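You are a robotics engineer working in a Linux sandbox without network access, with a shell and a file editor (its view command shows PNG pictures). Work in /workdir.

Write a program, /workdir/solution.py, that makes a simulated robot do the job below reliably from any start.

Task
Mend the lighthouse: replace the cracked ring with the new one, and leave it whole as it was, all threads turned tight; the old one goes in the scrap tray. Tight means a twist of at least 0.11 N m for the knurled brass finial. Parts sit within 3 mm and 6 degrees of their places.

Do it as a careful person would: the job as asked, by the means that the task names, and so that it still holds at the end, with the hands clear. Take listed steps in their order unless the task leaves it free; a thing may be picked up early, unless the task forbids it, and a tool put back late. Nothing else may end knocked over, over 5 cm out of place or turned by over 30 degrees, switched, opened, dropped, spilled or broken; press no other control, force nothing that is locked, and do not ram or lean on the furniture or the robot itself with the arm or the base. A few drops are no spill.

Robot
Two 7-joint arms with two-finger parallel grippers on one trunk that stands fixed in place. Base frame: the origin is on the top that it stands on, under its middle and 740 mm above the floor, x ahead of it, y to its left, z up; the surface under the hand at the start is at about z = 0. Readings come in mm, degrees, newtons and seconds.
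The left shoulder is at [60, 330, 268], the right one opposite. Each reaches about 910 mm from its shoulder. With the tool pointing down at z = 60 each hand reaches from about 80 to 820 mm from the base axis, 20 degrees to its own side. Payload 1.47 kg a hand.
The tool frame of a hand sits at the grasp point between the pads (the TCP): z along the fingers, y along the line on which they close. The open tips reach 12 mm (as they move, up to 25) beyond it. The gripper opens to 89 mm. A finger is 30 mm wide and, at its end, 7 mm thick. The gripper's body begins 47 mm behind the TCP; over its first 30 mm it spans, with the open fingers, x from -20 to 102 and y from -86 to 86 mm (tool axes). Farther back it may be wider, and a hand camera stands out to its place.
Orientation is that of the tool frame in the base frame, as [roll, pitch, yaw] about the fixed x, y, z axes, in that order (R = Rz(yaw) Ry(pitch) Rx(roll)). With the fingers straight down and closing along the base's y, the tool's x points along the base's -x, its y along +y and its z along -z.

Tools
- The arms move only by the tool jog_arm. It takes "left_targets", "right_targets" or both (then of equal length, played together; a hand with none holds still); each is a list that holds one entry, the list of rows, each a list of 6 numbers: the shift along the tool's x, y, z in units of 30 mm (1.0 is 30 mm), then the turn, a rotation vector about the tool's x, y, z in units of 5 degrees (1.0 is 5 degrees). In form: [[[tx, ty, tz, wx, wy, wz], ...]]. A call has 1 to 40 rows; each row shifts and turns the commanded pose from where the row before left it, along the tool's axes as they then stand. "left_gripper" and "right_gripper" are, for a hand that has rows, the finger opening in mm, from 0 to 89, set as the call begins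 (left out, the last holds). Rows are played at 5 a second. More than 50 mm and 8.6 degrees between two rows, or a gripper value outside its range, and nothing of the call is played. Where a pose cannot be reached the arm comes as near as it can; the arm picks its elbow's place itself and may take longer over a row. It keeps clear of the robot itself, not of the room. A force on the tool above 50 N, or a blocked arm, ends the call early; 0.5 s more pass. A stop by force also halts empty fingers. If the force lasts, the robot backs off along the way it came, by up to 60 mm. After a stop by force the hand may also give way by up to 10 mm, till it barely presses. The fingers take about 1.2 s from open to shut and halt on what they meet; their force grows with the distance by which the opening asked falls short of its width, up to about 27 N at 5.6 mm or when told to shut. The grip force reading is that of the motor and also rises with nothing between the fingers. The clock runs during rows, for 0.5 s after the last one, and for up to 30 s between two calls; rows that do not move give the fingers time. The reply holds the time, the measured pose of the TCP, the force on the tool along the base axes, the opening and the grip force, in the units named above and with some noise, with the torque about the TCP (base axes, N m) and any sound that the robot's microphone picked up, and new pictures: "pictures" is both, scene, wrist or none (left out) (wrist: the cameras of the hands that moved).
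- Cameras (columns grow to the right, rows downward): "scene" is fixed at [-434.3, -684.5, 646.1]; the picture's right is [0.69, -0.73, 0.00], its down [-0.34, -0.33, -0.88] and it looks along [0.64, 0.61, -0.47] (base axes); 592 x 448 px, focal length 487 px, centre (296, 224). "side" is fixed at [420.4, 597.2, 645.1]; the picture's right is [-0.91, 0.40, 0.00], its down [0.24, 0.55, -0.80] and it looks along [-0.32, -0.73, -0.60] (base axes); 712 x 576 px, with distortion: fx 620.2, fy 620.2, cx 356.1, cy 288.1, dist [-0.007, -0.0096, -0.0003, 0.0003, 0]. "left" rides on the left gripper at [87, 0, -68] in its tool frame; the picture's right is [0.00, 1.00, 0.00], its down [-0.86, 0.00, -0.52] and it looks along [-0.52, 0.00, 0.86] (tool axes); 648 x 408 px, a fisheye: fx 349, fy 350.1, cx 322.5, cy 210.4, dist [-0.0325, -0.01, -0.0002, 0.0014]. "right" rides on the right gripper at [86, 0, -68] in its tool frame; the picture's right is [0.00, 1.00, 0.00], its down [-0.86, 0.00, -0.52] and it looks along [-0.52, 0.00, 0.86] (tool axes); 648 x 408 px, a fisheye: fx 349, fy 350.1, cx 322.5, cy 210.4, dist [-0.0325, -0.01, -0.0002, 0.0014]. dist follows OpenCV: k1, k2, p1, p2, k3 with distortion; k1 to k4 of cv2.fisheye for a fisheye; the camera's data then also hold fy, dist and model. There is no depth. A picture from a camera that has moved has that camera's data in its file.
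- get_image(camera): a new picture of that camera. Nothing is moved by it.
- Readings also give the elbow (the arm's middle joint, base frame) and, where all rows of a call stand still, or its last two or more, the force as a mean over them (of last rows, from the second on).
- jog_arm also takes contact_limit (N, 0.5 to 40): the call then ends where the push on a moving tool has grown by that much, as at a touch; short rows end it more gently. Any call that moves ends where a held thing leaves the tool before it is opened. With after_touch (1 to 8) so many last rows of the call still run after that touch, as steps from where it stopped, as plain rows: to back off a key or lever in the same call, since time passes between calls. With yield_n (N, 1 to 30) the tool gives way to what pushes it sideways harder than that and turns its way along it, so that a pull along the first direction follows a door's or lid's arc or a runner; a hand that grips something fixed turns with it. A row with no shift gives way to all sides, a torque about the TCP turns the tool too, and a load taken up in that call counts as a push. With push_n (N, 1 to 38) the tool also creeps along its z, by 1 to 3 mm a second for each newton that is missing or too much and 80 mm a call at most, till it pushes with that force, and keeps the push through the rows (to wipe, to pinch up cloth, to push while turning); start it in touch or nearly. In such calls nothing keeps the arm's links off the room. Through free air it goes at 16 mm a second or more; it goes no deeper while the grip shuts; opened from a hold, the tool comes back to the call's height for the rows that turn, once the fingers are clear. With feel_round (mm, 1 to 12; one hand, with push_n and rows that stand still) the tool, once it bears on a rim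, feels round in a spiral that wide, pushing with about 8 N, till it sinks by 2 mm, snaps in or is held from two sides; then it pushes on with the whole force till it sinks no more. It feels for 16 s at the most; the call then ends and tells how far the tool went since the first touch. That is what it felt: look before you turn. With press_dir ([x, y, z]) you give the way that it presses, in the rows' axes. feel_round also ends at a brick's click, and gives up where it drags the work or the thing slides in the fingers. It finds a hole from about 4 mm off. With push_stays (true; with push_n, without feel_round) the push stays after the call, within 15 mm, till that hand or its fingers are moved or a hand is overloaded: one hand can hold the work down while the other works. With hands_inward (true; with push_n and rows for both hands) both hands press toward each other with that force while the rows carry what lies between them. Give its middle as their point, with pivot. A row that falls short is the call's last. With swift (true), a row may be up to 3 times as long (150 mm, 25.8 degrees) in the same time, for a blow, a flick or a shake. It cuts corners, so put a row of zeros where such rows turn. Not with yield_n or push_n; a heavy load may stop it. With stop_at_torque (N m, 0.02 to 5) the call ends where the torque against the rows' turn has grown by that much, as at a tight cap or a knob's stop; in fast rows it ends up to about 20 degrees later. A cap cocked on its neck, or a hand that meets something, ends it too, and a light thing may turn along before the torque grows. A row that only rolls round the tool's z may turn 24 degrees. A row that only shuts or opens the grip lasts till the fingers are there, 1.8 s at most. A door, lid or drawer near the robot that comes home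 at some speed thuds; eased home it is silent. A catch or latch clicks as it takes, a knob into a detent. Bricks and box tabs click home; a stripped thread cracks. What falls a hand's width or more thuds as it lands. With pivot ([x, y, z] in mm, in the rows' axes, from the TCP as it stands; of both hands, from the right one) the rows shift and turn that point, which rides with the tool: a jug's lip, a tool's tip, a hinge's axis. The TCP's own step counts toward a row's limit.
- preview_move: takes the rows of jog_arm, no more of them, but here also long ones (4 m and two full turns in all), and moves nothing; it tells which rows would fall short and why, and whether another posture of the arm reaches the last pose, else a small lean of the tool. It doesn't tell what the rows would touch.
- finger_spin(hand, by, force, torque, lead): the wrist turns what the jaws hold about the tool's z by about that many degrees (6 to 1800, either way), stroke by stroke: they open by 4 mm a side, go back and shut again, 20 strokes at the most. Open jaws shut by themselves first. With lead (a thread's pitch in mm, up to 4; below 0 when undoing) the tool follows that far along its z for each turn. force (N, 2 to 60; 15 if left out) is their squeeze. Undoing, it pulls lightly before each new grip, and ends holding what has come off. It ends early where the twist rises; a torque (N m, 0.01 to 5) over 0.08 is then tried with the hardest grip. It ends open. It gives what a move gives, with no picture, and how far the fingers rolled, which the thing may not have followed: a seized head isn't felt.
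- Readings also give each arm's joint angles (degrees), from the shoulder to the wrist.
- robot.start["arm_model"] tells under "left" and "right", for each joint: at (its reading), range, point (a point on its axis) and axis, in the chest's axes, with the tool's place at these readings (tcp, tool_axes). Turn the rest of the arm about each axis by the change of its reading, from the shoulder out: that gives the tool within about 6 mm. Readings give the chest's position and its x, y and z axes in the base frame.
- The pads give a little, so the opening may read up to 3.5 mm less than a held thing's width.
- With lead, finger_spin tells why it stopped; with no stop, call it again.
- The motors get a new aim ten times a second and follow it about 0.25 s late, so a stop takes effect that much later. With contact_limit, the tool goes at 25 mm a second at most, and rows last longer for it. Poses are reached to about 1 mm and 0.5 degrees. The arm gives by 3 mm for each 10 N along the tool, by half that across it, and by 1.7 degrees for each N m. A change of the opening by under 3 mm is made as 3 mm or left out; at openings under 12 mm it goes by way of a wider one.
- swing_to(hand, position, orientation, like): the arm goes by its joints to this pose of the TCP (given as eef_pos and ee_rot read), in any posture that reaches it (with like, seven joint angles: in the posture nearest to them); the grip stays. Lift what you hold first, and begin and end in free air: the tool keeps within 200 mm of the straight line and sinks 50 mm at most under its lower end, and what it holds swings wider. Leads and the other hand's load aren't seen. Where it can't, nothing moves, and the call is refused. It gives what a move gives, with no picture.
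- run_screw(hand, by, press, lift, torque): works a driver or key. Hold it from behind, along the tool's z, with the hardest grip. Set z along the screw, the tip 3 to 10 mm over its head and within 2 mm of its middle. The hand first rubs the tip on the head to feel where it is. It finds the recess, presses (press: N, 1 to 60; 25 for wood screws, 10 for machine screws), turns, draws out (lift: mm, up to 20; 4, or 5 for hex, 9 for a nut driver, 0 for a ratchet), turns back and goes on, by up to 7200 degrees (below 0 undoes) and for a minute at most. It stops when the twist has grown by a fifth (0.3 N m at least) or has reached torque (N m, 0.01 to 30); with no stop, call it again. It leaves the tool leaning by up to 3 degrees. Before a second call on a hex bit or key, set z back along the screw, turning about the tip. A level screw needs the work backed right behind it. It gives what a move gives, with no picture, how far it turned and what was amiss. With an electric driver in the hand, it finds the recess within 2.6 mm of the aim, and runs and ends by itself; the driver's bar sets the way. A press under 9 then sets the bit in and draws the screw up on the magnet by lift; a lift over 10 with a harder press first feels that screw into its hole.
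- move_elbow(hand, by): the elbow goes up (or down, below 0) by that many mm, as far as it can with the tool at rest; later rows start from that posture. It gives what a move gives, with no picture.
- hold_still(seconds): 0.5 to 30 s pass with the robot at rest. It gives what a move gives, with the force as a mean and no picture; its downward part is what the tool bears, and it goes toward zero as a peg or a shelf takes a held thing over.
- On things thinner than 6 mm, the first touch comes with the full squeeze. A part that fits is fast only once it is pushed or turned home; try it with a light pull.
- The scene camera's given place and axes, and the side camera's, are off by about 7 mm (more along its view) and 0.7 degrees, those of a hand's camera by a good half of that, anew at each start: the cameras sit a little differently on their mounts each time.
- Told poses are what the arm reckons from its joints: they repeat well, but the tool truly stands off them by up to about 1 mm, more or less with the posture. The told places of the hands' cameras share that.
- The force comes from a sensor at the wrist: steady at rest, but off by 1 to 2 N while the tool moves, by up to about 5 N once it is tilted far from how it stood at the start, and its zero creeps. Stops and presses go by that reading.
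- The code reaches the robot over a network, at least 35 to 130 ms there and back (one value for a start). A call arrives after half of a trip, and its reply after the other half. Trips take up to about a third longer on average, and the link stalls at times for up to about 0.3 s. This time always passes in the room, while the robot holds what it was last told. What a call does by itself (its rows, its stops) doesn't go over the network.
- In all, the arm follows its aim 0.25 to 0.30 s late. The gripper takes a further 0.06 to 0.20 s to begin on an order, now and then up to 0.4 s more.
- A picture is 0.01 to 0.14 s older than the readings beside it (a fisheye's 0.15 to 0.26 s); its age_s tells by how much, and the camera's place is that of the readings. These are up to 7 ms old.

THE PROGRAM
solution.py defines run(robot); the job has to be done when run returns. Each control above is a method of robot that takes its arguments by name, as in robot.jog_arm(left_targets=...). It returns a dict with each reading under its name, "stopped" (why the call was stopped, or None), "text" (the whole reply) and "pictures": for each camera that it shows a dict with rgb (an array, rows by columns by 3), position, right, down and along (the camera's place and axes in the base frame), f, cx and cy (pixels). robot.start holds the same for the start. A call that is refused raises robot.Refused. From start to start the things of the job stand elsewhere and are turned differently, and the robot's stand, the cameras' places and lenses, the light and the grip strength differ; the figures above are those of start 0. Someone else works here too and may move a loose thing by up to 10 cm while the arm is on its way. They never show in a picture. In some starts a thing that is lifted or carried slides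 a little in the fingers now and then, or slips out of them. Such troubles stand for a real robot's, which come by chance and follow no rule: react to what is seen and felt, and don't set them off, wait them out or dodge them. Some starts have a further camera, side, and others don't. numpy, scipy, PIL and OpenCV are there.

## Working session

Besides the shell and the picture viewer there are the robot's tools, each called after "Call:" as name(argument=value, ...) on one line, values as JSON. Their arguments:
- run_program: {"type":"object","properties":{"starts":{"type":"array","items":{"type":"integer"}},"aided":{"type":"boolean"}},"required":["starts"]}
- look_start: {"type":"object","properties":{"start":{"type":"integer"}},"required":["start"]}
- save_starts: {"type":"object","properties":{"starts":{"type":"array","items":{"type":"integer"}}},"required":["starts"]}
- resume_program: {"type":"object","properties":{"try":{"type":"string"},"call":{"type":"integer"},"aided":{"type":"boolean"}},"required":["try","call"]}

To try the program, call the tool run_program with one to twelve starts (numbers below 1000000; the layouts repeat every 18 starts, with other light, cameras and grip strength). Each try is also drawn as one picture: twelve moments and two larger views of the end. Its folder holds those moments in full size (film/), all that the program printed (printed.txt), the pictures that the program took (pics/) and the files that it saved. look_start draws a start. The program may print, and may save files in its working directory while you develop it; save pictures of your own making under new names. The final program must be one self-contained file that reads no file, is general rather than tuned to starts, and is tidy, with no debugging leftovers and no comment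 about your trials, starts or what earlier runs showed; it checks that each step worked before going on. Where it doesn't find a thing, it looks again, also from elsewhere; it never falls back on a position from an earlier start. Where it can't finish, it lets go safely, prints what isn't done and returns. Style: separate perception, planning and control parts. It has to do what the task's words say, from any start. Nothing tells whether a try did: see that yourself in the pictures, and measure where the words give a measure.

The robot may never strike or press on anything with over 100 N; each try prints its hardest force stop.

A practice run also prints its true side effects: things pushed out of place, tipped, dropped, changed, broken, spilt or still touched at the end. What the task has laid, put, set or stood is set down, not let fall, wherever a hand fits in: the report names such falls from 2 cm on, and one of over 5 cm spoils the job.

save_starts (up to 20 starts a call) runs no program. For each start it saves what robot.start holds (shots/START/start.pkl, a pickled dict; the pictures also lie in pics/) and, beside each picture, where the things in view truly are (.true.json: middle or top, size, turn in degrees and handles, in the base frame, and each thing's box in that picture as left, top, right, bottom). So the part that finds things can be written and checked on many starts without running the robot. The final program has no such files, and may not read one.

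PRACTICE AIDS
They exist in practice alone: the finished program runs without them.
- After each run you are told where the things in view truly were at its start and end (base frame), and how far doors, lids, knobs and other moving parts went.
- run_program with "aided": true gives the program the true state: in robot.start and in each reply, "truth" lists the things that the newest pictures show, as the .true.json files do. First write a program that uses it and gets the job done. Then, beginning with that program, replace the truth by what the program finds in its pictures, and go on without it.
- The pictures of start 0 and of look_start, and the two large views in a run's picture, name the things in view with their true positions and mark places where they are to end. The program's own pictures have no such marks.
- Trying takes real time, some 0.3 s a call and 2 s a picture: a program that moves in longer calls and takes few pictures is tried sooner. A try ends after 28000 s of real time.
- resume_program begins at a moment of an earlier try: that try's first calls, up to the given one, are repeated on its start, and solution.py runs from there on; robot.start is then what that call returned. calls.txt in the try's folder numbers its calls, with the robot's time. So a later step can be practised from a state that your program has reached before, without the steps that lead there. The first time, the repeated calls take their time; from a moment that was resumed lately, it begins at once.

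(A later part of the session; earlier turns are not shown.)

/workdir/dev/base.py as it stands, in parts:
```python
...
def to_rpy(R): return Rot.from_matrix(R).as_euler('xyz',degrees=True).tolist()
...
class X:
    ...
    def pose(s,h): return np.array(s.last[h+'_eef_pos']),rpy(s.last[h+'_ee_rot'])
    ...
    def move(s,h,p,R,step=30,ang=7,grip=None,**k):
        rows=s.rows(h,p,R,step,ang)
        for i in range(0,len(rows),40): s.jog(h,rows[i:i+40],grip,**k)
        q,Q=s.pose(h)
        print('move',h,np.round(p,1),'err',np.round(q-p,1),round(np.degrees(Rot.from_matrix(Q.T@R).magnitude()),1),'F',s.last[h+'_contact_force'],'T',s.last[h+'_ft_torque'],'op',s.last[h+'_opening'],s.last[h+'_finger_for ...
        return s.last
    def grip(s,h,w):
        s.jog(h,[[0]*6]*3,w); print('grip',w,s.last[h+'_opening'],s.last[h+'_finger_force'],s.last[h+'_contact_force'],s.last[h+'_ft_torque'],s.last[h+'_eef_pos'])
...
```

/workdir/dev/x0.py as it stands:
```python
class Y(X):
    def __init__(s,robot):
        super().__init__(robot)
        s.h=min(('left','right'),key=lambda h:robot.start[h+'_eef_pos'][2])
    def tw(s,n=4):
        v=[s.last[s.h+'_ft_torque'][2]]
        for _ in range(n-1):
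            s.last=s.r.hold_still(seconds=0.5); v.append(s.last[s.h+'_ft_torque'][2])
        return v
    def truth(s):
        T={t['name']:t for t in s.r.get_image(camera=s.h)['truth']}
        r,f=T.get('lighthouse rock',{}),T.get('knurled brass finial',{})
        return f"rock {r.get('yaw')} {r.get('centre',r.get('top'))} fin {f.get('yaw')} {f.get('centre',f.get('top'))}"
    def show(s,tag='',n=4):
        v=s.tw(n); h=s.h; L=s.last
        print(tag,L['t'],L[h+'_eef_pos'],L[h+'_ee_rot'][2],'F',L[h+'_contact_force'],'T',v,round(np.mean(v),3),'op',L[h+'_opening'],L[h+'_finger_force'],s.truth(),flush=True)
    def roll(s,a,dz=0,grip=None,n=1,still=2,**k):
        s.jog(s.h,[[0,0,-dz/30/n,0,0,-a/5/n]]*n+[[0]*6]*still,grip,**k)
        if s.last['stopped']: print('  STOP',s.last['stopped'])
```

```bash
cd /workdir && cat dev/e8.py | head -40; cut -c1-230 runs/009_start3/printed.txt | head -90
```

```text
def run(robot):
    x=X(robot); h='right'
    L=np.array([240.,-50.2,0]); Z=np.array([0,0,1.])
    def st(tag):
        r=x.last; T={t['name']:t for t in robot.get_image(camera='scene')['truth']}
        print(tag,r[h+'_eef_pos'],r[h+'_ee_rot'][2],r[h+'_contact_force'],r[h+'_ft_torque'][2],r[h+'_opening'],r[h+'_finger_force'],r['t'],(r['stopped'] or '')[:60],'YAW',[T[n]['yaw'] for n in T if 'finial' in n or 'roof' in n])
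    for z in (166,163,160.5):
        x.grip(h,36); x.move(h,L+Z*z,hand_R(90)); x.move(h,L+Z*z,hand_R(180))
        for i in range(2): x.last=robot.hold_still(seconds=2); st('zero')
        x.grip(h,0); x.grip(h,0)
        for i in range(6):
            x.jog(h,[[0,0,0,0,0,0.5]]*4); st('turn')
        x.last=robot.hold_still(seconds=2); st('hold')
        x.jog(h,[[0,0,0,0,0,4]]*3); st('fast')
        x.jog(h,[[0,0,0,0,0,-4]]*2); st('undo')
    x.grip(h,36); x.move(h,L+Z*163,hand_R(120))
    x.last=robot.finger_spin(hand=h,by=180,lead=1.0,torque=0.15,force=60); brief(x.last); st('spin')
    x.last=robot.finger_spin(hand=h,by=180,lead=1.0,torque=0.15,force=60); brief(x.last); st('spin')
grip 36 35.9 0.0 [0.1, -0.3, 0.5] [0.03, 0.02, -0.01] [239.3, -50.1, 169.4]
move right [240.  -50.2 166. ] err [ 0.1  0.2 -0.1] 0.2 F [-0.2, -0.4, 0.4] T [0.04, -0.03, 0.0] op 35.9 0.0 J7 -35.5 
move right [240.  -50.2 166. ] err [-0.2 -0.2  0. ] 0.3 F [0.0, -0.4, 0.4] T [0.04, 0.01, 0.0] op 35.9 0.1 J7 -120.3 
zero [239.8, -50.3, 166.0] 179.9 [0.0, -0.8, 0.5] -0.01 35.9 0.1 593.5  YAW [-91.0, 109.0]
zero [239.8, -50.3, 166.0] 179.9 [0.1, -0.6, 0.4] -0.01 35.9 0.0 596.1  YAW [-91.0, 109.0]
grip 0 22.9 21.7 [-0.1, 0.6, 0.5] [0.12, 0.0, 0.01] [239.8, -50.1, 166.1]
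grip 0 22.9 21.6 [-0.1, 0.9, 0.6] [0.08, 0.0, 0.0] [239.8, -50.1, 166.1]
turn [239.8, -50.1, 166.1] 170.0 [-0.1, -0.2, 0.6] 0.07 22.9 22.1 600.6  YAW [-91.0, 99.0]
turn [239.9, -50.1, 166.0] 160.3 [0.2, 0.1, 0.4] 0.09 22.9 21.7 602.0  YAW [-91.0, 90.0]
turn [239.9, -50.1, 166.0] 150.4 [-0.1, -0.4, 0.5] 0.12 22.9 21.7 603.5  YAW [-91.0, 80.0]
turn [240.0, -50.0, 166.0] 140.4 [-0.5, -0.9, 0.5] 0.18 22.9 21.6 605.0  YAW [-91.0, 80.0]
turn [239.9, -49.9, 165.9] 130.0 [-0.3, -1.0, 0.9] 0.11 22.9 21.4 606.5  YAW [-91.0, 79.0]
turn [239.7, -49.7, 165.9] 120.3 [-2.0, 2.3, 0.4] 0.12 22.9 21.7 607.9  YAW [-91.0, 78.0]
hold [239.8, -49.7, 165.9] 120.2 [-2.0, 2.0, 0.4] 0.04 22.9 21.6 610.6  YAW [-91.0, 78.0]
fast [239.8, -50.4, 165.6] 60.3 [-0.2, -0.7, 0.4] 0.15 22.9 21.6 611.9  YAW [-91.0, 73.0]
undo [240.1, -50.4, 165.7] 100.0 [0.0, -0.4, 0.3] -0.04 22.9 21.7 612.9  YAW [-91.0, 107.0]
grip 36 35.9 0.0 [0.2, -0.4, 0.2] [0.05, 0.03, 0.0] [240.1, -50.4, 165.7]
move right [240.  -50.2 163. ] err [ 0.1 -0.1 -0.1] 0.3 F [0.1, -0.6, 0.5] T [0.07, 0.0, 0.0] op 35.9 0.0 J7 -35.4 
move right [240.  -50.2 163. ] err [0.3 0.1 0.1] 0.5 F [-0.1, -0.5, 0.4] T [0.05, -0.01, 0.0] op 35.9 0.0 J7 -120.7 
zero [240.4, -50.0, 163.3] -179.8 [-0.1, -0.4, 0.4] 0.0 35.9 0.0 621.4  YAW [-91.0, 107.0]
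zero [240.4, -50.0, 163.3] -179.8 [-0.2, -0.4, 0.5] 0.0 35.9 0.1 624.0  YAW [-91.0, 107.0]
grip 0 22.9 22.2 [-0.2, -0.7, 0.4] [0.06, -0.05, 0.01] [240.4, -50.0, 163.3]
grip 0 22.9 22.1 [0.0, -1.0, 0.6] [0.09, 0.0, -0.02] [240.4, -50.0, 163.3]
turn [240.4, -50.1, 163.2] 170.3 [-0.4, -0.7, 0.8] 0.07 22.9 21.7 628.6  YAW [-91.0, 97.0]
turn [240.4, -50.1, 163.2] 160.5 [-0.1, -1.2, 0.7] 0.13 22.9 21.7 630.0  YAW [-91.0, 87.0]
turn [240.4, -50.1, 163.1] 150.6 [-0.2, -0.4, 0.4] 0.15 22.9 22.3 631.5  YAW [-91.0, 78.0]
turn [240.3, -50.1, 162.8] 140.6 [0.1, -0.8, 0.7] 0.17 22.9 22.3 633.0  YAW [-91.0, 77.0]
turn [240.1, -50.0, 162.7] 130.3 [0.7, -0.7, 0.4] 0.04 22.9 21.2 635.2  YAW [-91.0, 77.0]
turn [239.6, -49.8, 162.8] 120.5 [-0.8, 0.0, 0.3] 0.1 22.9 21.9 636.7  YAW [-91.0, 77.0]
hold [239.6, -49.8, 162.8] 120.5 [-0.5, 0.9, 0.5] 0.12 22.9 22.3 639.4  YAW [-91.0, 77.0]
fast [240.2, -50.3, 163.0] 60.2 [0.1, -2.4, 0.3] 0.1 22.9 21.6 640.6  YAW [-91.0, 71.0]
undo [240.0, -50.1, 163.3] 100.1 [-0.4, -0.4, 0.5] -0.05 22.9 22.1 641.7  YAW [-91.0, 106.0]
grip 36 35.9 0.0 [0.2, -0.6, 0.2] [0.07, 0.03, 0.0] [240.0, -50.1, 163.1]
move right [240.  -50.2 160.5] err [-0.3 -0.2  0.1] 0.5 F [0.2, -0.4, 0.4] T [0.05, 0.02, -0.01] op 35.9 0.0 J7 -35.8 
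move right [240.  -50.2 160.5] err [-0.1 -0.3  0.1] 0.2 F [-0.1, -0.7, 0.3] T [0.08, -0.02, 0.0] op 35.9 0.1 J7 -121.0 
zero [240.0, -50.6, 160.6] -180.0 [-0.1, -0.8, 0.3] -0.01 35.9 0.0 650.9  YAW [-91.0, 106.0]
zero [240.0, -50.6, 160.6] -180.0 [0.0, -0.7, 0.3] 0.0 35.9 0.1 653.6  YAW [-91.0, 106.0]
grip 0 22.9 21.8 [0.1, -1.1, 0.5] [0.03, 0.01, 0.0] [240.0, -50.7, 160.6]
grip 0 22.9 21.4 [0.0, -1.2, 0.5] [0.05, 0.01, 0.01] [240.0, -50.7, 160.6]
turn [240.0, -50.7, 160.5] 170.0 [0.1, -0.9, 0.5] 0.07 22.9 22.3 657.8  YAW [-91.0, 96.0]
turn [240.0, -50.7, 160.5] 160.0 [0.3, -1.3, 0.9] 0.1 22.9 22.0 659.3  YAW [-91.0, 86.0]
turn [240.0, -50.8, 160.5] 150.4 [0.0, -0.8, 0.9] 0.21 22.9 21.9 660.8  YAW [-91.0, 77.0]
turn [239.9, -50.7, 160.4] 140.3 [-0.1, -0.5, 0.7] 0.16 22.9 21.7 662.2  YAW [-91.0, 76.0]
turn [239.8, -50.7, 160.4] 129.9 [1.1, 0.9, 0.5] 0.08 22.9 22.2 663.9  YAW [-91.0, 76.0]
turn [239.7, -50.6, 160.4] 120.2 [0.0, -1.2, 0.5] 0.11 22.5 22.1 665.4  YAW [-91.0, 75.0]
hold [239.7, -50.6, 160.4] 120.1 [0.7, -0.9, 0.2] 0.08 22.5 22.0 668.0  YAW [-91.0, 75.0]
fast [240.2, -50.1, 160.7] 60.1 [1.0, 0.5, 0.8] 0.09 22.9 21.4 669.2  YAW [-91.0, 72.0]
undo [239.7, -50.1, 160.8] 100.3 [-0.3, -0.6, 0.8] 0.0 22.9 22.0 670.3  YAW [-91.0, 106.0]
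grip 36 35.7 0.2 [-0.1, -0.7, 0.3] [0.08, -0.03, -0.01] [239.7, -50.1, 160.8]
move right [240.  -50.2 163. ] err [ 0.5 -0.4  0.3] 0.3 F [-0.2, -0.8, 0.2] T [0.1, -0.04, 0.0] op 35.7 0.0 J7 -64.5 
   | fingers rolled: 20.0
   | strokes: 2
   | stopped: the twist at the wrist rose to the torque asked for
   t 686.8 the twist at the wrist rose to the torque asked for [('right', [239.6, -50.9, 162.5], [180.0, -0.3, 87.7], [0.1, -0.3, 0.5], [0.03, 0.01, -0.01], 34.9, 0.1)]
spin [239.6, -50.9, 162.5] 87.7 [0.1, -0.3, 0.5] -0.01 34.9 0.1 686.8 the twist at the wrist rose to the torque asked for YAW [-91.0, 81.0]
   | fingers rolled: 1.0
   | strokes: 2
   | stopped: the twist at the wrist rose to the torque asked for
   t 700.2 the twist at the wrist rose to the torque asked for [('right', [239.6, -50.8, 162.3], [-180.0, -0.3, 82.2], [-0.2, -0.5, 0.5], [0.05, -0.04, -0.01], 34.9, 0.0)]
spin [239.6, -50.8, 162.3] 82.2 [-0.2, -0.5, 0.5] -0.01 34.9 0.0 700.2 the twist at the wrist rose to the torque asked for YAW [-91.0, 79.0]
```

```bash
cd /workdir && cut -c1-230 runs/008_start3/printed.txt | tail -70; cat dev/e9.py | head -40
```

```text
grip 36 35.9 0.1 [-0.3, -0.3, 0.3] [0.03, -0.04, -0.01] [239.7, -50.2, 170.2]
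move right [240.  -50.3 170.2] err [-0.6  0.3  0.1] 0.3 F [0.4, -0.2, 0.0] T [0.03, 0.04, 0.0] op 35.9 0.1 J7 -120.3 
grip 0 22.9 21.9 [0.2, 0.7, 0.1] [0.0, 0.0, -0.01] [239.5, -49.9, 170.3]
turn [240.3, -50.3, 169.9] 0.1 [0.1, -0.2, 0.3] -0.01 22.9 532.5  []
   truth ('finial', [240.0, -50.0, 150.0], 95.0, 0) ('rock', [240.0, -50.0, 73.0], -90.0, 0) ('roof', [240.0, -50.0, 127.0], -90.0, 0)
grip 36 35.9 0.1 [-0.2, -0.2, 0.5] [0.02, -0.04, -0.01] [239.7, -50.4, 170.3]
move right [240.  -50.3 170.3] err [-0.3  0.   0. ] 0.2 F [0.1, 0.0, 0.3] T [0.0, 0.0, -0.01] op 35.9 0.1 J7 -119.5 
grip 0 22.9 21.7 [-0.1, 0.8, 0.1] [-0.02, -0.03, 0.01] [239.7, -50.2, 170.2]
turn [240.3, -50.4, 169.7] -0.3 [1.0, 1.2, -2.1] 0.0 22.9 546.5  []
   truth ('finial', [240.0, -50.0, 149.0], -85.0, 0) ('rock', [240.0, -50.0, 73.0], -90.0, 0) ('roof', [240.0, -50.0, 127.0], -90.0, 0)
grip 36 35.9 0.2 [0.1, -0.1, 0.4] [0.0, 0.0, 0.0] [240.2, -50.2, 170.5]
move right [240.  -50.3 170.5] err [0.2 0.5 0.2] 0.5 F [0.3, -0.5, 0.5] T [0.06, 0.04, -0.01] op 35.9 0.0 J7 -119.7 
grip 0 22.9 21.9 [0.3, -1.8, 0.9] [0.06, 0.0, -0.02] [240.2, -49.9, 170.7]
turn [239.5, -50.2, 170.1] -0.2 [0.2, 0.3, 0.4] -0.02 22.9 558.2  []
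   truth ('finial', [240.0, -50.0, 149.0], 96.0, 0) ('rock', [240.0, -50.0, 73.0], -90.0, 0) ('roof', [240.0, -50.0, 127.0], -90.0, 0)
grip 36 35.9 0.0 [0.0, -0.2, 0.4] [0.01, 0.01, -0.01] [239.5, -50.2, 170.1]
move right [240.  -50.3 170.1] err [-0.3  0.3 -0.2] 0.1 F [0.6, -0.4, 0.0] T [0.04, 0.08, 0.0] op 35.9 0.1 J7 -120.5 
grip 0 22.9 22.0 [0.0, -0.4, 0.2] [0.06, 0.02, -0.02] [239.6, -50.1, 170.6]
turn [240.1, -50.1, 170.2] -0.3 [0.1, -0.2, 0.3] -0.02 22.9 569.1  []
   truth ('finial', [240.0, -50.0, 148.0], -85.0, 0) ('rock', [240.0, -50.0, 73.0], -90.0, 0) ('roof', [240.0, -50.0, 127.0], -90.0, 0)
grip 36 35.9 0.0 [0.2, -0.1, 0.2] [0.0, 0.03, -0.01] [240.1, -50.1, 170.1]
move right [240.  -50.3 170.1] err [ 0.6 -0.1  0. ] 0.1 F [-0.2, -0.6, 0.4] T [0.06, -0.03, -0.01] op 35.9 0.0 J7 -120.0 
grip 0 22.9 21.7 [0.1, 1.3, 0.4] [0.04, -0.03, 0.01] [240.6, -50.1, 170.1]
turn [239.4, -50.1, 169.6] 13.0 [-0.8, -1.2, 0.5] -0.04 22.9 582.0 stopped in row 18 (right hand): the torque grew by the amount asked; the commanded pose is now the m []
   truth ('finial', [240.0, -50.0, 148.0], 109.0, 0) ('rock', [240.0, -50.0, 73.0], -90.0, 0) ('roof', [240.0, -50.0, 127.0], -91.0, 0)
rest [239.4, -50.1, 169.6] 13.1 [-0.2, -0.7, 0.6] -0.03 22.9 583.3  []
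grip 36 35.9 0.0 [0.1, -0.3, 0.5] [0.03, 0.02, -0.01] [239.4, -50.1, 169.5]
move right [240.  -50.3 169.5] err [-0.6  0.5  0.2] 0.2 F [-0.1, -0.4, 0.4] T [0.05, -0.02, 0.0] op 35.9 0.1 J7 -63.8 
move right [240.  -50.3 169.5] err [ 0.  -0.2 -0.2] 0.3 F [0.1, -0.4, 0.4] T [0.05, 0.01, -0.01] op 35.9 0.1 J7 -120.3 
grip 0 22.9 22.2 [-0.3, 1.7, 0.5] [0.1, -0.04, 0.0] [240.0, -50.0, 169.4]
tight [240.0, -50.0, 169.4] 177.0 [0.2, 0.3, 0.3] 0.02 22.9 594.5  []
   truth ('finial', [240.0, -50.0, 148.0], 107.0, 0) ('rock', [240.0, -50.0, 73.0], -90.0, 0) ('roof', [240.0, -50.0, 127.0], -91.0, 0) ('lantern', [240.0, -50.0, 103.0], -90.0, 0) ('gallery', [240.0, -50.0, 92.0], -90.0, 0) ('new
tight [240.0, -50.1, 169.4] 173.8 [0.5, 3.0, 0.5] 0.04 22.9 596.2  []
tight [240.0, -50.2, 169.4] 170.7 [-0.6, 2.9, 0.5] 0.03 22.9 597.8  []
tight [240.0, -50.2, 169.4] 168.1 [-0.1, 2.7, 0.3] 0.02 22.9 599.4  []
   truth ('finial', [240.0, -50.0, 148.0], 98.0, 0) ('rock', [240.0, -50.0, 73.0], -90.0, 0) ('roof', [240.0, -50.0, 127.0], -91.0, 0) ('lantern', [240.0, -50.0, 103.0], -90.0, 0) ('gallery', [240.0, -50.0, 92.0], -90.0, 0) ('new'
tight [240.0, -50.2, 169.4] 164.9 [0.3, -0.6, 0.6] 0.04 22.9 601.0  []
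tight [240.0, -50.2, 169.4] 162.1 [-0.1, -0.4, 0.3] 0.02 22.9 602.6  []
tight [240.0, -50.2, 169.3] 159.0 [0.3, -0.7, 0.6] 0.06 22.9 604.2  []
   truth ('finial', [240.0, -50.0, 148.0], 89.0, 0) ('rock', [240.0, -50.0, 73.0], -90.0, 0) ('roof', [240.0, -50.0, 127.0], -91.0, 0) ('lantern', [240.0, -50.0, 103.0], -90.0, 0) ('gallery', [240.0, -50.0, 92.0], -90.0, 0) ('new'
tight [240.0, -50.2, 169.3] 156.1 [0.2, -0.5, 0.1] 0.08 22.9 605.9  []
tight [240.1, -50.1, 169.3] 153.1 [0.1, -0.1, 0.5] 0.1 22.9 607.5  []
tight [240.2, -50.3, 169.4] 149.8 [0.0, 2.4, 0.2] 0.1 22.9 609.1  []
   truth ('finial', [240.0, -50.0, 148.0], 81.0, 0) ('rock', [240.0, -50.0, 73.0], -90.0, 0) ('roof', [240.0, -50.0, 127.0], -91.0, 0) ('lantern', [240.0, -50.0, 103.0], -90.0, 0) ('gallery', [240.0, -50.0, 92.0], -90.0, 0) ('new'
tight [240.3, -50.3, 169.3] 147.2 [-0.1, -0.8, 1.0] 0.11 22.9 610.8  []
tight [240.0, -50.2, 169.3] 144.2 [-0.2, -0.1, 0.2] 0.12 22.9 612.4  []
tight [240.1, -50.2, 169.3] 141.2 [-0.1, -0.7, 0.5] 0.09 22.9 614.0  []
   truth ('finial', [240.0, -50.0, 148.0], 80.0, 0) ('rock', [240.0, -50.0, 73.0], -90.0, 0) ('roof', [240.0, -50.0, 127.0], -91.0, 0) ('lantern', [240.0, -50.0, 103.0], -90.0, 0) ('gallery', [240.0, -50.0, 92.0], -90.0, 0) ('new'
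tight [240.0, -50.2, 169.3] 138.2 [-0.2, -0.6, 0.5] 0.1 22.9 615.7  []
tight [239.9, -50.2, 169.3] 135.1 [0.6, 2.5, 0.6] 0.07 22.9 617.3  []
tight [240.0, -50.3, 169.4] 132.2 [0.1, 1.6, 0.0] 0.08 22.9 618.9  []
   truth ('finial', [240.0, -50.0, 148.0], 79.0, 0) ('rock', [240.0, -50.0, 73.0], -90.0, 0) ('roof', [240.0, -50.0, 127.0], -91.0, 0) ('lantern', [240.0, -50.0, 103.0], -90.0, 0) ('gallery', [240.0, -50.0, 92.0], -90.0, 0) ('new'
tight [240.3, -50.5, 169.3] 129.2 [-0.1, -1.3, 1.4] 0.06 22.9 620.6  []
tight [240.1, -50.3, 169.3] 126.2 [-0.5, 0.1, 0.4] 0.06 22.9 622.2  []
tight [240.0, -50.2, 169.3] 123.0 [0.2, 0.2, 0.3] 0.11 22.9 623.8  []
   truth ('finial', [240.0, -50.0, 148.0], 79.0, 0) ('rock', [240.0, -50.0, 73.0], -90.0, 0) ('roof', [240.0, -50.0, 127.0], -91.0, 0) ('lantern', [240.0, -50.0, 103.0], -90.0, 0) ('gallery', [240.0, -50.0, 92.0], -90.0, 0) ('new'
tight [240.1, -50.3, 169.3] 120.2 [-0.1, -1.6, 0.8] 0.15 22.9 625.4  []
tight [240.0, -50.1, 169.3] 116.8 [0.2, -0.1, 0.4] 0.08 22.9 627.0  []
tight [240.1, -50.3, 169.4] 113.9 [-0.2, 0.3, 0.6] 0.14 22.9 628.6  []
   truth ('finial', [240.0, -50.0, 148.0], 78.0, 0) ('rock', [240.0, -50.0, 73.0], -90.0, 0) ('roof', [240.0, -50.0, 127.0], -91.0, 0) ('lantern', [240.0, -50.0, 103.0], -90.0, 0) ('gallery', [240.0, -50.0, 92.0], -90.0, 0) ('new'
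tight [240.0, -50.3, 169.3] 111.1 [0.3, -0.9, 0.3] 0.09 22.9 630.3  []
tight [240.0, -50.3, 169.3] 108.1 [0.1, 0.0, 0.3] 0.11 22.9 631.9  []
tight [240.0, -50.1, 169.3] 105.2 [0.1, -0.8, 0.4] 0.12 22.9 633.5  []
   truth ('finial', [240.0, -50.0, 148.0], 78.0, 0) ('rock', [240.0, -50.0, 73.0], -90.0, 0) ('roof', [240.0, -50.0, 127.0], -91.0, 0) ('lantern', [240.0, -50.0, 103.0], -90.0, 0) ('gallery', [240.0, -50.0, 92.0], -90.0, 0) ('new'
tight [240.1, -50.3, 169.3] 102.1 [0.4, -1.0, 0.3] 0.09 22.9 635.2  []
tight [240.1, -50.1, 169.3] 98.9 [0.0, -0.7, 1.0] 0.09 22.9 636.8  []
tight [240.0, -50.3, 169.3] 95.9 [0.8, 2.3, 0.2] 0.05 22.9 638.4  []
   truth ('finial', [240.0, -50.0, 148.0], 77.0, 0) ('rock', [240.0, -50.0, 73.0], -90.0, 0) ('roof', [240.0, -50.0, 127.0], -91.0, 0) ('lantern', [240.0, -50.0, 103.0], -90.0, 0) ('gallery', [240.0, -50.0, 92.0], -90.0, 0) ('new'
tight [240.1, -50.5, 169.3] 93.0 [0.1, -0.6, 0.6] 0.13 22.9 640.1  []
tight [240.0, -50.5, 169.3] 89.9 [0.1, -1.1, 0.7] 0.09 22.9 641.7  []
SH={'left':np.array([60,330.]),'right':np.array([60,-330.])}
def wrap(a): return (a+180)%360-180
def azof(R): return np.degrees(np.arctan2(R[0,1],-R[1,1]))
def armaz(h,p): return np.degrees(np.arctan2(p[1]-SH[h][1],p[0]-SH[h][0]))
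def tiltof(R):
    return np.degrees(np.arctan2(-R[:,2]@u(azof(R)),-R[2,2]))
def go(x,h,p,az,tilt=0.,grip=None):
    p0,R0=x.pose(h); p=np.array(p,float)
    j7=x.last[h+'_joint angles'][6]*(1 if h=='left' else -1)
    rel0=j7+wrap(azof(R0)-armaz(h,p0)-j7); a0=armaz(h,p0)+rel0
    a1=armaz(h,p)+wrap(az-armaz(h,p)); t0=tiltof(R0)
    n=int(max(1,np.ceil(np.linalg.norm(p-p0)/35),np.ceil(np.hypot(a1-a0,tilt-t0)/8)))
    rows=[];pc,Rc=p0,R0
    for i in range(1,n+1):
        s=i/n; pn=p0+(p-p0)*s; Rn=hand_R(a0+(a1-a0)*s,t0+(tilt-t0)*s)
        rows.append((Rc.T@(pn-pc)/30).tolist()+(Rot.from_matrix(Rc.T@Rn).as_rotvec(degrees=True)/5).tolist()); pc,Rc=pn,Rn
    for i in range(0,len(rows),40): x.jog(h,rows[i:i+40],grip)
    q,Q=x.pose(h)
    print(h,np.round(p),round(az),tilt,'err',np.round(q-p,1),round(np.degrees(Rot.from_matrix(Q.T@Rc).magnitude()),1),'J',x.last[h+'_joint angles'],'E',x.last[h+'_elbow'],x.last['stopped'],[l for l in x.last['text'].split('\n') if not l.startswith(('left','right','chest','t:'))])
def run(robot):
    x=X(robot); Z=np.array([0,0,1.])
    T={t['name']:t for t in robot.start['truth']}
    L=np.array(T['cracked ring']['centre'])*[1,1,0]; N=np.array(T['new ring']['centre'])*[1,1,0]; TR=np.array(T['mayak scrap']['top'])*[1,1,0]
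    order=['left','right'] if x.pose('left')[0][1]+x.pose('right')[0][1]>0 else ['right','left']
    for h in order: go(x,h,[400,SH[h][1]*1.1,400],0)
    for c in robot.start['pictures']: x.shot(c,'survey')
    h=max(SH,key=lambda h:np.linalg.norm(L[:2]-SH[h]))
    if np.linalg.norm(L[:2]-SH['right'])>330: h='right'
    a=armaz(h,L)
    go(x,h,L+330*Z,a); x.shot(h,'cal')
    for d,z in ((-90,300),(-90,205),(0,205),(90,205)):
        go(x,h,L+z*Z,a+d); x.shot(h,'cal')
    go(x,h,L+260*Z,0)
    if np.linalg.norm(N[:2]-SH[h])<700:
        go(x,h,N+[30,0,220],0); x.shot(h,'ring')
    if np.linalg.norm(TR[:2]-SH[h])<700:
        go(x,h,TR+[40,0,250],0); x.shot(h,'tray')
    x.grip(h,0); x.grip(h,0)
```

```bash
cd /workdir && cat > dev/e13.py <<'E'
def run(robot):
    x=Y(robot); h=x.h
    p0,R0=x.pose(h)
    def back(z):
        x.grip(h,35); a=wrap(x.last[h+'_ee_rot'][2]-66)
        a=-a if a<=20 else 360-a
        x.roll(a,n=int(abs(a)/20)+1); x.move(h,[237,251,z],R0)
    wrap=lambda a:(a+180)%360-180
    x.grip(h,0); x.roll(-150,n=8); x.show('150',2)
    for name,z,ang,n,k in (('fast',162.5,-180,9,{}),('fast',162.5,-180,9,{}),('slow',162.5,-60,20,{}),('push6',164,-120,8,dict(push_n=6)),('deep',160.3,-180,9,{}),('high',167,-180,9,{}),('higher',171,-180,9,{}),('fast',162.5,-180,8,{})):
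        back(z); x.grip(h,0); x.show('  gripped',3)
        x.roll(ang,n=n,still=0,**k); x.show(name,3)
        x.grip(h,35); x.show('  opened',1)
    back(166); x.grip(h,0)
    for k in range(8):
        x.roll(0,-1.0); x.show('down',1)
E
cat dev/base.py dev/x0.py dev/e13.py > solution.py
```

```text
(no output)
```

Call:
resume_program(try="016_start6", call=404, aided=true)

```text
start 6: the program ran to its end; ended at 868 s after 128 calls; force stops 0; side effects: mayak roof is still touched; mayak knob is still touched; picture: runs/020_start6/film.png
truly, at the start (base frame, mm): new ring middle [270.0, 378.0, 15.0], turned 126.0 degrees; railed gallery middle [240.0, 250.0, 92.0], turned -90.0 degrees; lighthouse lantern middle [240.0, 250.0, 103.0], turned -90.0 degrees; lighthouse roof middle [240.0, 250.0, 127.0], turned -90.0 degrees; knurled brass finial middle [240.0, 250.0, 148.0], turned -90.0 degrees; cracked ring middle [240.0, 250.0, 67.0], turned -90.0 degrees; mayak scrap top [210.0, 540.0, 4.0], turned -85.0 degrees; leaflet middle [467.0, -3.0, 133.0], turned -78.0 degrees; scrap tray middle [210.0, 540.0, 13.0], turned -85.0 degrees; lighthouse rock middle [240.0, 250.0, 73.0], turned -90.0 degrees; glue bottle middle [645.0, 650.0, 60.0], turned -90.0 degrees
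truly, at the end (base frame, mm): new ring middle [230.0, 266.0, 75.0], turned 6.0 degrees; railed gallery middle [228.0, 267.0, 100.0], turned -172.0 degrees; lighthouse lantern middle [227.0, 268.0, 111.0], turned -172.0 degrees; lighthouse roof middle [224.0, 269.0, 134.0], turned -172.0 degrees; knurled brass finial middle [221.0, 269.0, 155.0], turned -26.0 degrees; cracked ring middle [210.0, 540.0, 19.0], turned 38.0 degrees; mayak scrap top [210.0, 540.0, 4.0], turned -85.0 degrees; lighthouse rock middle [230.0, 266.0, 81.0], turned -172.0 degrees; scrap tray middle [210.0, 540.0, 13.0], turned -85.0 degrees; leaflet middle [467.0, -3.0, 133.0], turned -78.0 degrees
.2, 0.1] [0.03, -0.07, -0.01] [237.6, 251.1, 170.6]
  opened 835.5 [237.6, 251.1, 170.6] -114.2 F [-0.5, -0.2, 0.1] T [-0.01] -0.01 op 34.8 0.0 rock -160.0 [245.0, 277.0, 73.0] fin -24.0 [245.0, 277.0, 148.0]
grip 35 34.8 0.1 [-0.5, -0.1, 0.1] [0.0, -0.07, -0.01] [237.6, 251.1, 170.6]
move left [237.  251.  162.5] err [-0.1 -0.3  1.4] 0.5 F [4.1, -3.5, 1.9] T [0.09, -0.05, -0.09] op 35.9 0.0 J7 68.4 
grip 0 0.0 18.7 [3.9, -5.4, 3.5] [-0.02, -0.13, -0.09] [237.2, 250.1, 165.6]
  gripped 844.5 [237.0, 250.0, 165.5] 65.8 F [3.3, -5.8, 3.6] T [-0.09, -0.09, -0.08] -0.087 op 0.0 18.9 rock -170.0 [235.0, 271.0, 78.0] fin -35.0 [232.0, 275.0, 152.0]
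fast 848.9 [233.9, 252.7, 167.0] -113.7 F [-10.9, 2.4, 12.2] T [0.16, 0.16, 0.16] 0.16 op 0.0 18.2 rock -172.0 [248.0, 268.0, 81.0] fin -27.0 [257.0, 265.0, 156.0]
grip 35 35.1 0.0 [-5.5, 0.3, 1.5] [0.01, -0.09, 0.02] [230.3, 253.2, 165.3]
  opened 851.6 [230.3, 253.2, 165.3] -112.7 F [-5.5, 0.3, 1.5] T [0.02] 0.02 op 35.1 0.0 rock -171.0 [251.0, 267.0, 83.0] fin -24.0 [262.0, 265.0, 157.0]
grip 35 35.1 0.0 [-5.3, 0.2, 1.5] [0.02, -0.07, 0.02] [230.3, 253.2, 165.3]
move left [237 251 166] err [-0.2  0.5 -0.1] 0.2 F [4.9, -0.7, 3.4] T [0.05, 0.0, -0.1] op 35.9 0.1 J7 68.3 
grip 0 0.0 17.8 [5.4, -0.7, 3.1] [0.01, -0.12, -0.09] [237.2, 251.3, 166.1]
down 859.5 [237.3, 251.5, 165.8] 66.3 F [5.5, -2.3, 4.0] T [-0.07] -0.07 op 0.0 18.0 rock -171.0 [229.0, 268.0, 83.0] fin -24.0 [219.0, 270.0, 157.0]
down 860.8 [237.4, 250.6, 165.1] 66.3 F [6.3, -1.8, 5.2] T [-0.09] -0.09 op 0.0 17.9 rock -171.0 [229.0, 268.0, 82.0] fin -24.0 [219.0, 270.0, 157.0]
down 862.0 [237.9, 250.5, 164.8] 66.3 F [6.1, -3.0, 5.5] T [-0.07] -0.07 op 0.0 18.4 rock -171.0 [229.0, 267.0, 82.0] fin -24.0 [219.0, 270.0, 156.0]
down 863.3 [238.5, 250.2, 164.3] 66.2 F [6.8, -3.1, 6.6] T [-0.1] -0.1 op 0.0 18.5 rock -171.0 [229.0, 267.0, 82.0] fin -25.0 [220.0, 270.0, 156.0]
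down 864.5 [238.4, 249.9, 164.2] 66.2 F [7.1, -3.3, 7.2] T [-0.1] -0.1 op 0.0 18.3 rock -172.0 [229.0, 267.0, 82.0] fin -25.0 [220.0, 270.0, 156.0]
down 865.8 [238.5, 249.4, 163.9] 66.2 F [7.7, -3.4, 8.2] T [-0.1] -0.1 op 0.0 17.8 rock -172.0 [229.0, 267.0, 81.0] fin -25.0 [221.0, 269.0, 156.0]
down 867.0 [239.4, 249.0, 163.3] 66.2 F [8.3, -3.9, 9.6] T [-0.12] -0.12 op 0.0 17.7 rock -172.0 [230.0, 266.0, 81.0] fin -26.0 [221.0, 269.0, 155.0]
down 868.2 [239.6, 249.1, 163.2] 66.2 F [8.4, -4.1, 9.8] T [-0.11] -0.11 op 0.0 18.0 rock -172.0 [230.0, 266.0, 81.0] fin -26.0 [221.0, 269.0, 155.0]
```

```bash
cd /workdir && cut -c1-260 runs/020_start6/printed.txt | grep -v "^grip\|^move"
```

```text
150 730.8 [237.2, 251.0, 161.9] -84.2 F [0.7, -0.2, -2.5] T [-0.03, -0.01] -0.02 op 22.9 23.1 rock -61.0 [237.0, 251.0, 73.0] fin 110.0 [237.0, 251.0, 148.0]
  gripped 740.5 [237.1, 250.7, 162.4] 66.2 F [0.7, -0.6, 0.6] T [-0.01, -0.01, -0.01] -0.01 op 22.9 22.8 rock -61.0 [237.0, 251.0, 73.0] fin 110.0 [237.0, 251.0, 148.0]
fast 745.0 [237.2, 251.2, 161.9] -114.0 F [1.1, 2.4, 0.6] T [0.11, 0.09, -0.03] 0.057 op 22.9 22.8 rock -61.0 [237.0, 251.0, 73.0] fin 65.0 [237.0, 251.0, 148.0]
  opened 746.7 [237.2, 251.2, 161.9] -114.0 F [-0.4, -0.2, 0.6] T [-0.02] -0.02 op 34.8 0.0 rock -61.0 [237.0, 251.0, 73.0] fin 65.0 [237.0, 251.0, 148.0]
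  gripped 755.6 [237.1, 251.7, 163.3] 66.4 F [1.3, -0.7, 0.8] T [-0.06, 0.01, -0.05] -0.033 op 22.9 23.4 rock -61.0 [237.0, 251.0, 73.0] fin 65.0 [237.0, 251.0, 148.0]
fast 760.1 [236.2, 251.5, 161.7] -114.0 F [-3.5, 2.3, 0.4] T [0.14, 0.05, 0.07] 0.087 op 22.9 23.5 rock -81.0 [240.0, 262.0, 73.0] fin 45.0 [240.0, 262.0, 148.0]
  opened 761.8 [236.7, 251.6, 162.3] -113.8 F [-0.4, -0.3, 0.2] T [-0.02] -0.02 op 34.8 0.1 rock -81.0 [240.0, 262.0, 73.0] fin 45.0 [240.0, 262.0, 148.0]
  gripped 770.3 [236.6, 250.3, 161.6] 66.0 F [-3.5, 2.2, 0.3] T [0.0, 0.0, 0.0] 0.0 op 22.9 22.6 rock -68.0 [236.0, 254.0, 75.0] fin 58.0 [238.0, 253.0, 150.0]
slow 777.0 [238.7, 249.8, 161.4] 5.7 F [-0.5, -0.2, -4.0] T [-0.02, -0.02, -0.01] -0.017 op 22.9 23.6 rock -127.0 [242.0, 250.0, 74.0] fin -1.0 [242.0, 250.0, 149.0]
  opened 779.5 [239.5, 249.5, 160.5] 5.7 F [-0.5, -0.2, 0.3] T [-0.02] -0.02 op 34.8 0.1 rock -127.0 [243.0, 250.0, 73.0] fin -1.0 [243.0, 250.0, 148.0]
  gripped 787.0 [239.0, 249.6, 165.9] 65.8 F [4.8, -2.5, 1.3] T [-0.02, -0.02, -0.02] -0.02 op 22.9 23.2 rock -127.0 [241.0, 250.0, 74.0] fin -1.0 [240.0, 251.0, 149.0]
push6 791.4 [237.8, 250.6, 159.3] -54.3 F [1.4, -2.4, 2.3] T [0.09, 0.06, 0.01] 0.053 op 22.9 22.7 rock -133.0 [238.0, 251.0, 73.0] fin -8.0 [238.0, 251.0, 148.0]
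  opened 793.2 [236.6, 250.8, 158.3] -54.3 F [-0.5, -0.3, 0.0] T [-0.01] -0.01 op 34.8 0.0 rock -133.0 [238.0, 251.0, 73.0] fin -7.0 [238.0, 251.0, 148.0]
  gripped 801.3 [238.0, 250.6, 160.5] 66.0 F [0.7, -1.5, 0.2] T [-0.02, -0.02, -0.01] -0.017 op 22.9 23.1 rock -133.0 [238.0, 251.0, 73.0] fin -7.0 [238.0, 251.0, 148.0]
deep 805.9 [237.7, 251.6, 159.6] -114.5 F [1.0, 2.9, 0.2] T [0.06, -0.02, -0.01] 0.01 op 22.9 23.2 rock -160.0 [243.0, 264.0, 73.0] fin -35.0 [243.0, 264.0, 148.0]
  opened 807.6 [237.8, 251.8, 160.7] -114.0 F [-0.6, -0.2, 0.3] T [-0.02] -0.02 op 34.8 0.1 rock -160.0 [243.0, 264.0, 73.0] fin -35.0 [243.0, 264.0, 148.0]
  gripped 816.5 [236.7, 250.7, 166.8] 66.1 F [-6.7, 1.1, 2.1] T [0.1, 0.11, 0.11] 0.107 op 22.4 23.0 rock -148.0 [238.0, 269.0, 79.0] fin -13.0 [244.0, 267.0, 154.0]
  STOP stopped in row 3 (left hand): the held thing left the tool; the commanded pose is now the measured one
high 819.7 [238.7, 250.0, 167.1] 20.7 F [-0.4, -0.2, 0.2] T [-0.01, -0.01, -0.01] -0.01 op 0.0 17.6 rock -158.0 [247.0, 277.0, 73.0] fin -23.0 [247.0, 277.0, 148.0]
  opened 821.6 [239.1, 248.7, 166.9] 20.5 F [-0.1, -4.4, -1.3] T [-0.06] -0.06 op 34.8 0.1 rock -158.0 [247.0, 278.0, 74.0] fin -23.0 [247.0, 280.0, 149.0]
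  gripped 829.1 [237.4, 251.7, 171.1] 66.0 F [-0.5, -0.4, 0.0] T [-0.02, -0.02, -0.02] -0.02 op 0.0 18.7 rock -160.0 [245.0, 277.0, 73.0] fin -25.0 [245.0, 277.0, 148.0]
higher 833.6 [237.6, 251.1, 170.6] -113.7 F [-0.5, -0.2, 0.0] T [-0.01, -0.02, -0.01] -0.013 op 0.0 18.8 rock -160.0 [245.0, 277.0, 73.0] fin -24.0 [245.0, 277.0, 148.0]
  opened 835.5 [237.6, 251.1, 170.6] -114.2 F [-0.5, -0.2, 0.1] T [-0.01] -0.01 op 34.8 0.0 rock -160.0 [245.0, 277.0, 73.0] fin -24.0 [245.0, 277.0, 148.0]
  gripped 844.5 [237.0, 250.0, 165.5] 65.8 F [3.3, -5.8, 3.6] T [-0.09, -0.09, -0.08] -0.087 op 0.0 18.9 rock -170.0 [235.0, 271.0, 78.0] fin -35.0 [232.0, 275.0, 152.0]
fast 848.9 [233.9, 252.7, 167.0] -113.7 F [-10.9, 2.4, 12.2] T [0.16, 0.16, 0.16] 0.16 op 0.0 18.2 rock -172.0 [248.0, 268.0, 81.0] fin -27.0 [257.0, 265.0, 156.0]
  opened 851.6 [230.3, 253.2, 165.3] -112.7 F [-5.5, 0.3, 1.5] T [0.02] 0.02 op 35.1 0.0 rock -171.0 [251.0, 267.0, 83.0] fin -24.0 [262.0, 265.0, 157.0]
down 859.5 [237.3, 251.5, 165.8] 66.3 F [5.5, -2.3, 4.0] T [-0.07] -0.07 op 0.0 18.0 rock -171.0 [229.0, 268.0, 83.0] fin -24.0 [219.0, 270.0, 157.0]
down 860.8 [237.4, 250.6, 165.1] 66.3 F [6.3, -1.8, 5.2] T [-0.09] -0.09 op 0.0 17.9 rock -171.0 [229.0, 268.0, 82.0] fin -24.0 [219.0, 270.0, 157.0]
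down 862.0 [237.9, 250.5, 164.8] 66.3 F [6.1, -3.0, 5.5] T [-0.07] -0.07 op 0.0 18.4 rock -171.0 [229.0, 267.0, 82.0] fin -24.0 [219.0, 270.0, 156.0]
down 863.3 [238.5, 250.2, 164.3] 66.2 F [6.8, -3.1, 6.6] T [-0.1] -0.1 op 0.0 18.5 rock -171.0 [229.0, 267.0, 82.0] fin -25.0 [220.0, 270.0, 156.0]
down 864.5 [238.4, 249.9, 164.2] 66.2 F [7.1, -3.3, 7.2] T [-0.1] -0.1 op 0.0 18.3 rock -172.0 [229.0, 267.0, 82.0] fin -25.0 [220.0, 270.0, 156.0]
down 865.8 [238.5, 249.4, 163.9] 66.2 F [7.7, -3.4, 8.2] T [-0.1] -0.1 op 0.0 17.8 rock -172.0 [229.0, 267.0, 81.0] fin -25.0 [221.0, 269.0, 156.0]
down 867.0 [239.4, 249.0, 163.3] 66.2 F [8.3, -3.9, 9.6] T [-0.12] -0.12 op 0.0 17.7 rock -172.0 [230.0, 266.0, 81.0] fin -26.0 [221.0, 269.0, 155.0]
down 868.2 [239.6, 249.1, 163.2] 66.2 F [8.4, -4.1, 9.8] T [-0.11] -0.11 op 0.0 18.0 rock -172.0 [230.0, 266.0, 81.0] fin -26.0 [221.0, 269.0, 155.0]
```

```bash
cd /workdir
cat > dev/e13.py <<'E'
def run(robot):
    x=Y(robot); h=x.h
    p0,R0=x.pose(h)
    for k in range(15):
        x.roll(0,grip=0,still=1)
        x.roll(180,n=9,stop_at_torque=0.06); x.show(f'stroke{k}',1)
        a=(x.last[h+'_ee_rot'][2]-to_rpy(R0)[2]+30)%360-30
        if k==14: break
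        x.roll(0,grip=35,still=1); x.roll(-a,n=9); x.move(h,p0+[0,0,min(6,0.5*(k+1))],R0)
    for k in range(4):
        x.roll(0,1.0); x.show('pull',1)
E
cat dev/base.py dev/x0.py dev/e13.py > solution.py
```

```text
(no output)
```

Call:
resume_program(try="016_start6", call=66, aided=true)

```text
start 6: the program ran to its end; ended at 238 s after 95 calls; force stops 0; side effects: mayak knob is still touched; picture: runs/021_start6/film.png
truly, at the start (base frame, mm): new ring middle [270.0, 378.0, 15.0], turned 126.0 degrees; railed gallery middle [240.0, 250.0, 92.0], turned -90.0 degrees; lighthouse lantern middle [240.0, 250.0, 103.0], turned -90.0 degrees; lighthouse roof middle [240.0, 250.0, 127.0], turned -90.0 degrees; knurled brass finial middle [240.0, 250.0, 148.0], turned -90.0 degrees; cracked ring middle [240.0, 250.0, 67.0], turned -90.0 degrees; mayak scrap top [210.0, 540.0, 4.0], turned -85.0 degrees; leaflet middle [467.0, -3.0, 133.0], turned -78.0 degrees; scrap tray middle [210.0, 540.0, 13.0], turned -85.0 degrees; lighthouse rock middle [240.0, 250.0, 73.0], turned -90.0 degrees; glue bottle middle [645.0, 650.0, 60.0], turned -90.0 degrees
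truly, at the end (base frame, mm): new ring middle [270.0, 378.0, 15.0], turned 126.0 degrees; railed gallery middle [240.0, 250.0, 92.0], turned -90.0 degrees; lighthouse lantern middle [240.0, 250.0, 103.0], turned -90.0 degrees; lighthouse roof middle [240.0, 250.0, 127.0], turned -90.0 degrees; knurled brass finial middle [240.0, 250.0, 157.0], turned -86.0 degrees; cracked ring middle [240.0, 250.0, 67.0], turned -90.0 degrees; mayak scrap top [210.0, 540.0, 4.0], turned -85.0 degrees; lighthouse rock middle [240.0, 250.0, 73.0], turned -90.0 degrees; scrap tray middle [210.0, 540.0, 13.0], turned -85.0 degrees; leaflet middle [467.0, -3.0, 133.0], turned -78.0 degrees
 250.0, 73.0] fin 94.0 [240.0, 250.0, 151.0]
move left [240.1 250.1 166.9] err [0.2 0.2 0.2] 0.1 F [0.1, 0.2, -0.1] T [-0.03, 0.0, 0.0] op 34.8 0.1 J7 -67.8 
stroke8 170.8 [240.2, 249.8, 167.5] 85.7 F [0.0, 0.6, -0.1] T [0.01] 0.01 op 22.9 22.7 rock -90.0 [240.0, 250.0, 73.0] fin -87.0 [240.0, 250.0, 152.0]
move left [240.1 250.1 167.4] err [ 0.2  0.1 -0.3] 0.1 F [-0.1, 0.3, -0.2] T [-0.03, -0.01, 0.01] op 34.8 0.1 J7 -67.8 
stroke9 181.5 [240.3, 249.7, 168.6] 86.3 F [-1.2, 0.8, 3.3] T [0.0] 0.0 op 22.9 22.7 rock -90.0 [240.0, 250.0, 73.0] fin 94.0 [240.0, 250.0, 152.0]
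move left [240.1 250.1 167.9] err [-0.2 -0.5 -0.1] 0.5 F [-0.1, 0.1, -0.2] T [-0.01, -0.01, 0.0] op 34.8 0.1 J7 -67.9 
stroke10 192.1 [240.5, 249.3, 168.2] 85.9 F [-1.0, -2.8, 0.3] T [-0.02] -0.02 op 22.9 23.1 rock -90.0 [240.0, 250.0, 73.0] fin -86.0 [240.0, 250.0, 153.0]
move left [240.1 250.1 168.4] err [0. 0. 0.] 0.2 F [0.0, 0.1, -0.2] T [-0.01, 0.0, 0.0] op 34.8 0.1 J7 -68.0 
stroke11 202.6 [240.1, 249.8, 168.8] 85.9 F [-0.9, -2.9, -0.1] T [-0.03] -0.03 op 22.9 22.7 rock -90.0 [240.0, 250.0, 73.0] fin 94.0 [240.0, 250.0, 153.0]
move left [240.1 250.1 168.9] err [ 0.2 -0.1 -0.1] 0.2 F [0.0, 0.2, 0.0] T [-0.02, 0.01, -0.01] op 34.8 0.0 J7 -67.8 
stroke12 213.8 [240.3, 250.0, 168.9] 85.7 F [-1.1, -3.2, 0.0] T [0.0] 0.0 op 22.9 23.0 rock -90.0 [240.0, 250.0, 73.0] fin -86.0 [240.0, 250.0, 154.0]
move left [240.1 250.1 168.9] err [ 0.1 -0.7 -0.3] 0.2 F [-0.2, 0.2, 0.0] T [-0.03, -0.03, 0.0] op 34.8 0.1 J7 -67.7 
stroke13 223.6 [240.1, 250.5, 168.8] 85.8 F [0.9, 4.0, 1.2] T [0.0] 0.0 op 22.9 22.6 rock -90.0 [240.0, 250.0, 73.0] fin 94.0 [240.0, 250.0, 154.0]
move left [240.1 250.1 168.9] err [0.  0.2 0.1] 0.2 F [0.0, 0.1, 0.1] T [-0.01, 0.0, 0.01] op 34.8 0.1 J7 -67.7 
stroke14 233.1 [240.0, 249.3, 169.1] 85.7 F [0.3, 0.3, 0.1] T [0.0] 0.0 op 22.9 22.2 rock -90.0 [240.0, 250.0, 73.0] fin -86.0 [240.0, 250.0, 154.0]
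pull 234.3 [240.0, 249.1, 169.9] 85.6 F [0.1, 0.1, -0.2] T [0.0] 0.0 op 22.9 22.6 rock -90.0 [240.0, 250.0, 73.0] fin -86.0 [240.0, 250.0, 155.0]
pull 235.6 [240.0, 249.2, 170.6] 85.6 F [-0.1, 0.0, -0.3] T [0.0] 0.0 op 22.9 22.4 rock -90.0 [240.0, 250.0, 73.0] fin -86.0 [240.0, 250.0, 156.0]
pull 236.8 [239.7, 249.2, 171.5] 85.6 F [-0.1, 0.2, -0.5] T [0.0] 0.0 op 22.9 22.8 rock -90.0 [240.0, 250.0, 73.0] fin -86.0 [240.0, 250.0, 157.0]
pull 238.1 [239.9, 249.3, 172.4] 85.6 F [-0.2, 0.1, -0.5] T [0.0] 0.0 op 22.9 22.7 rock -90.0 [240.0, 250.0, 73.0] fin -86.0 [240.0, 250.0, 157.0]
```

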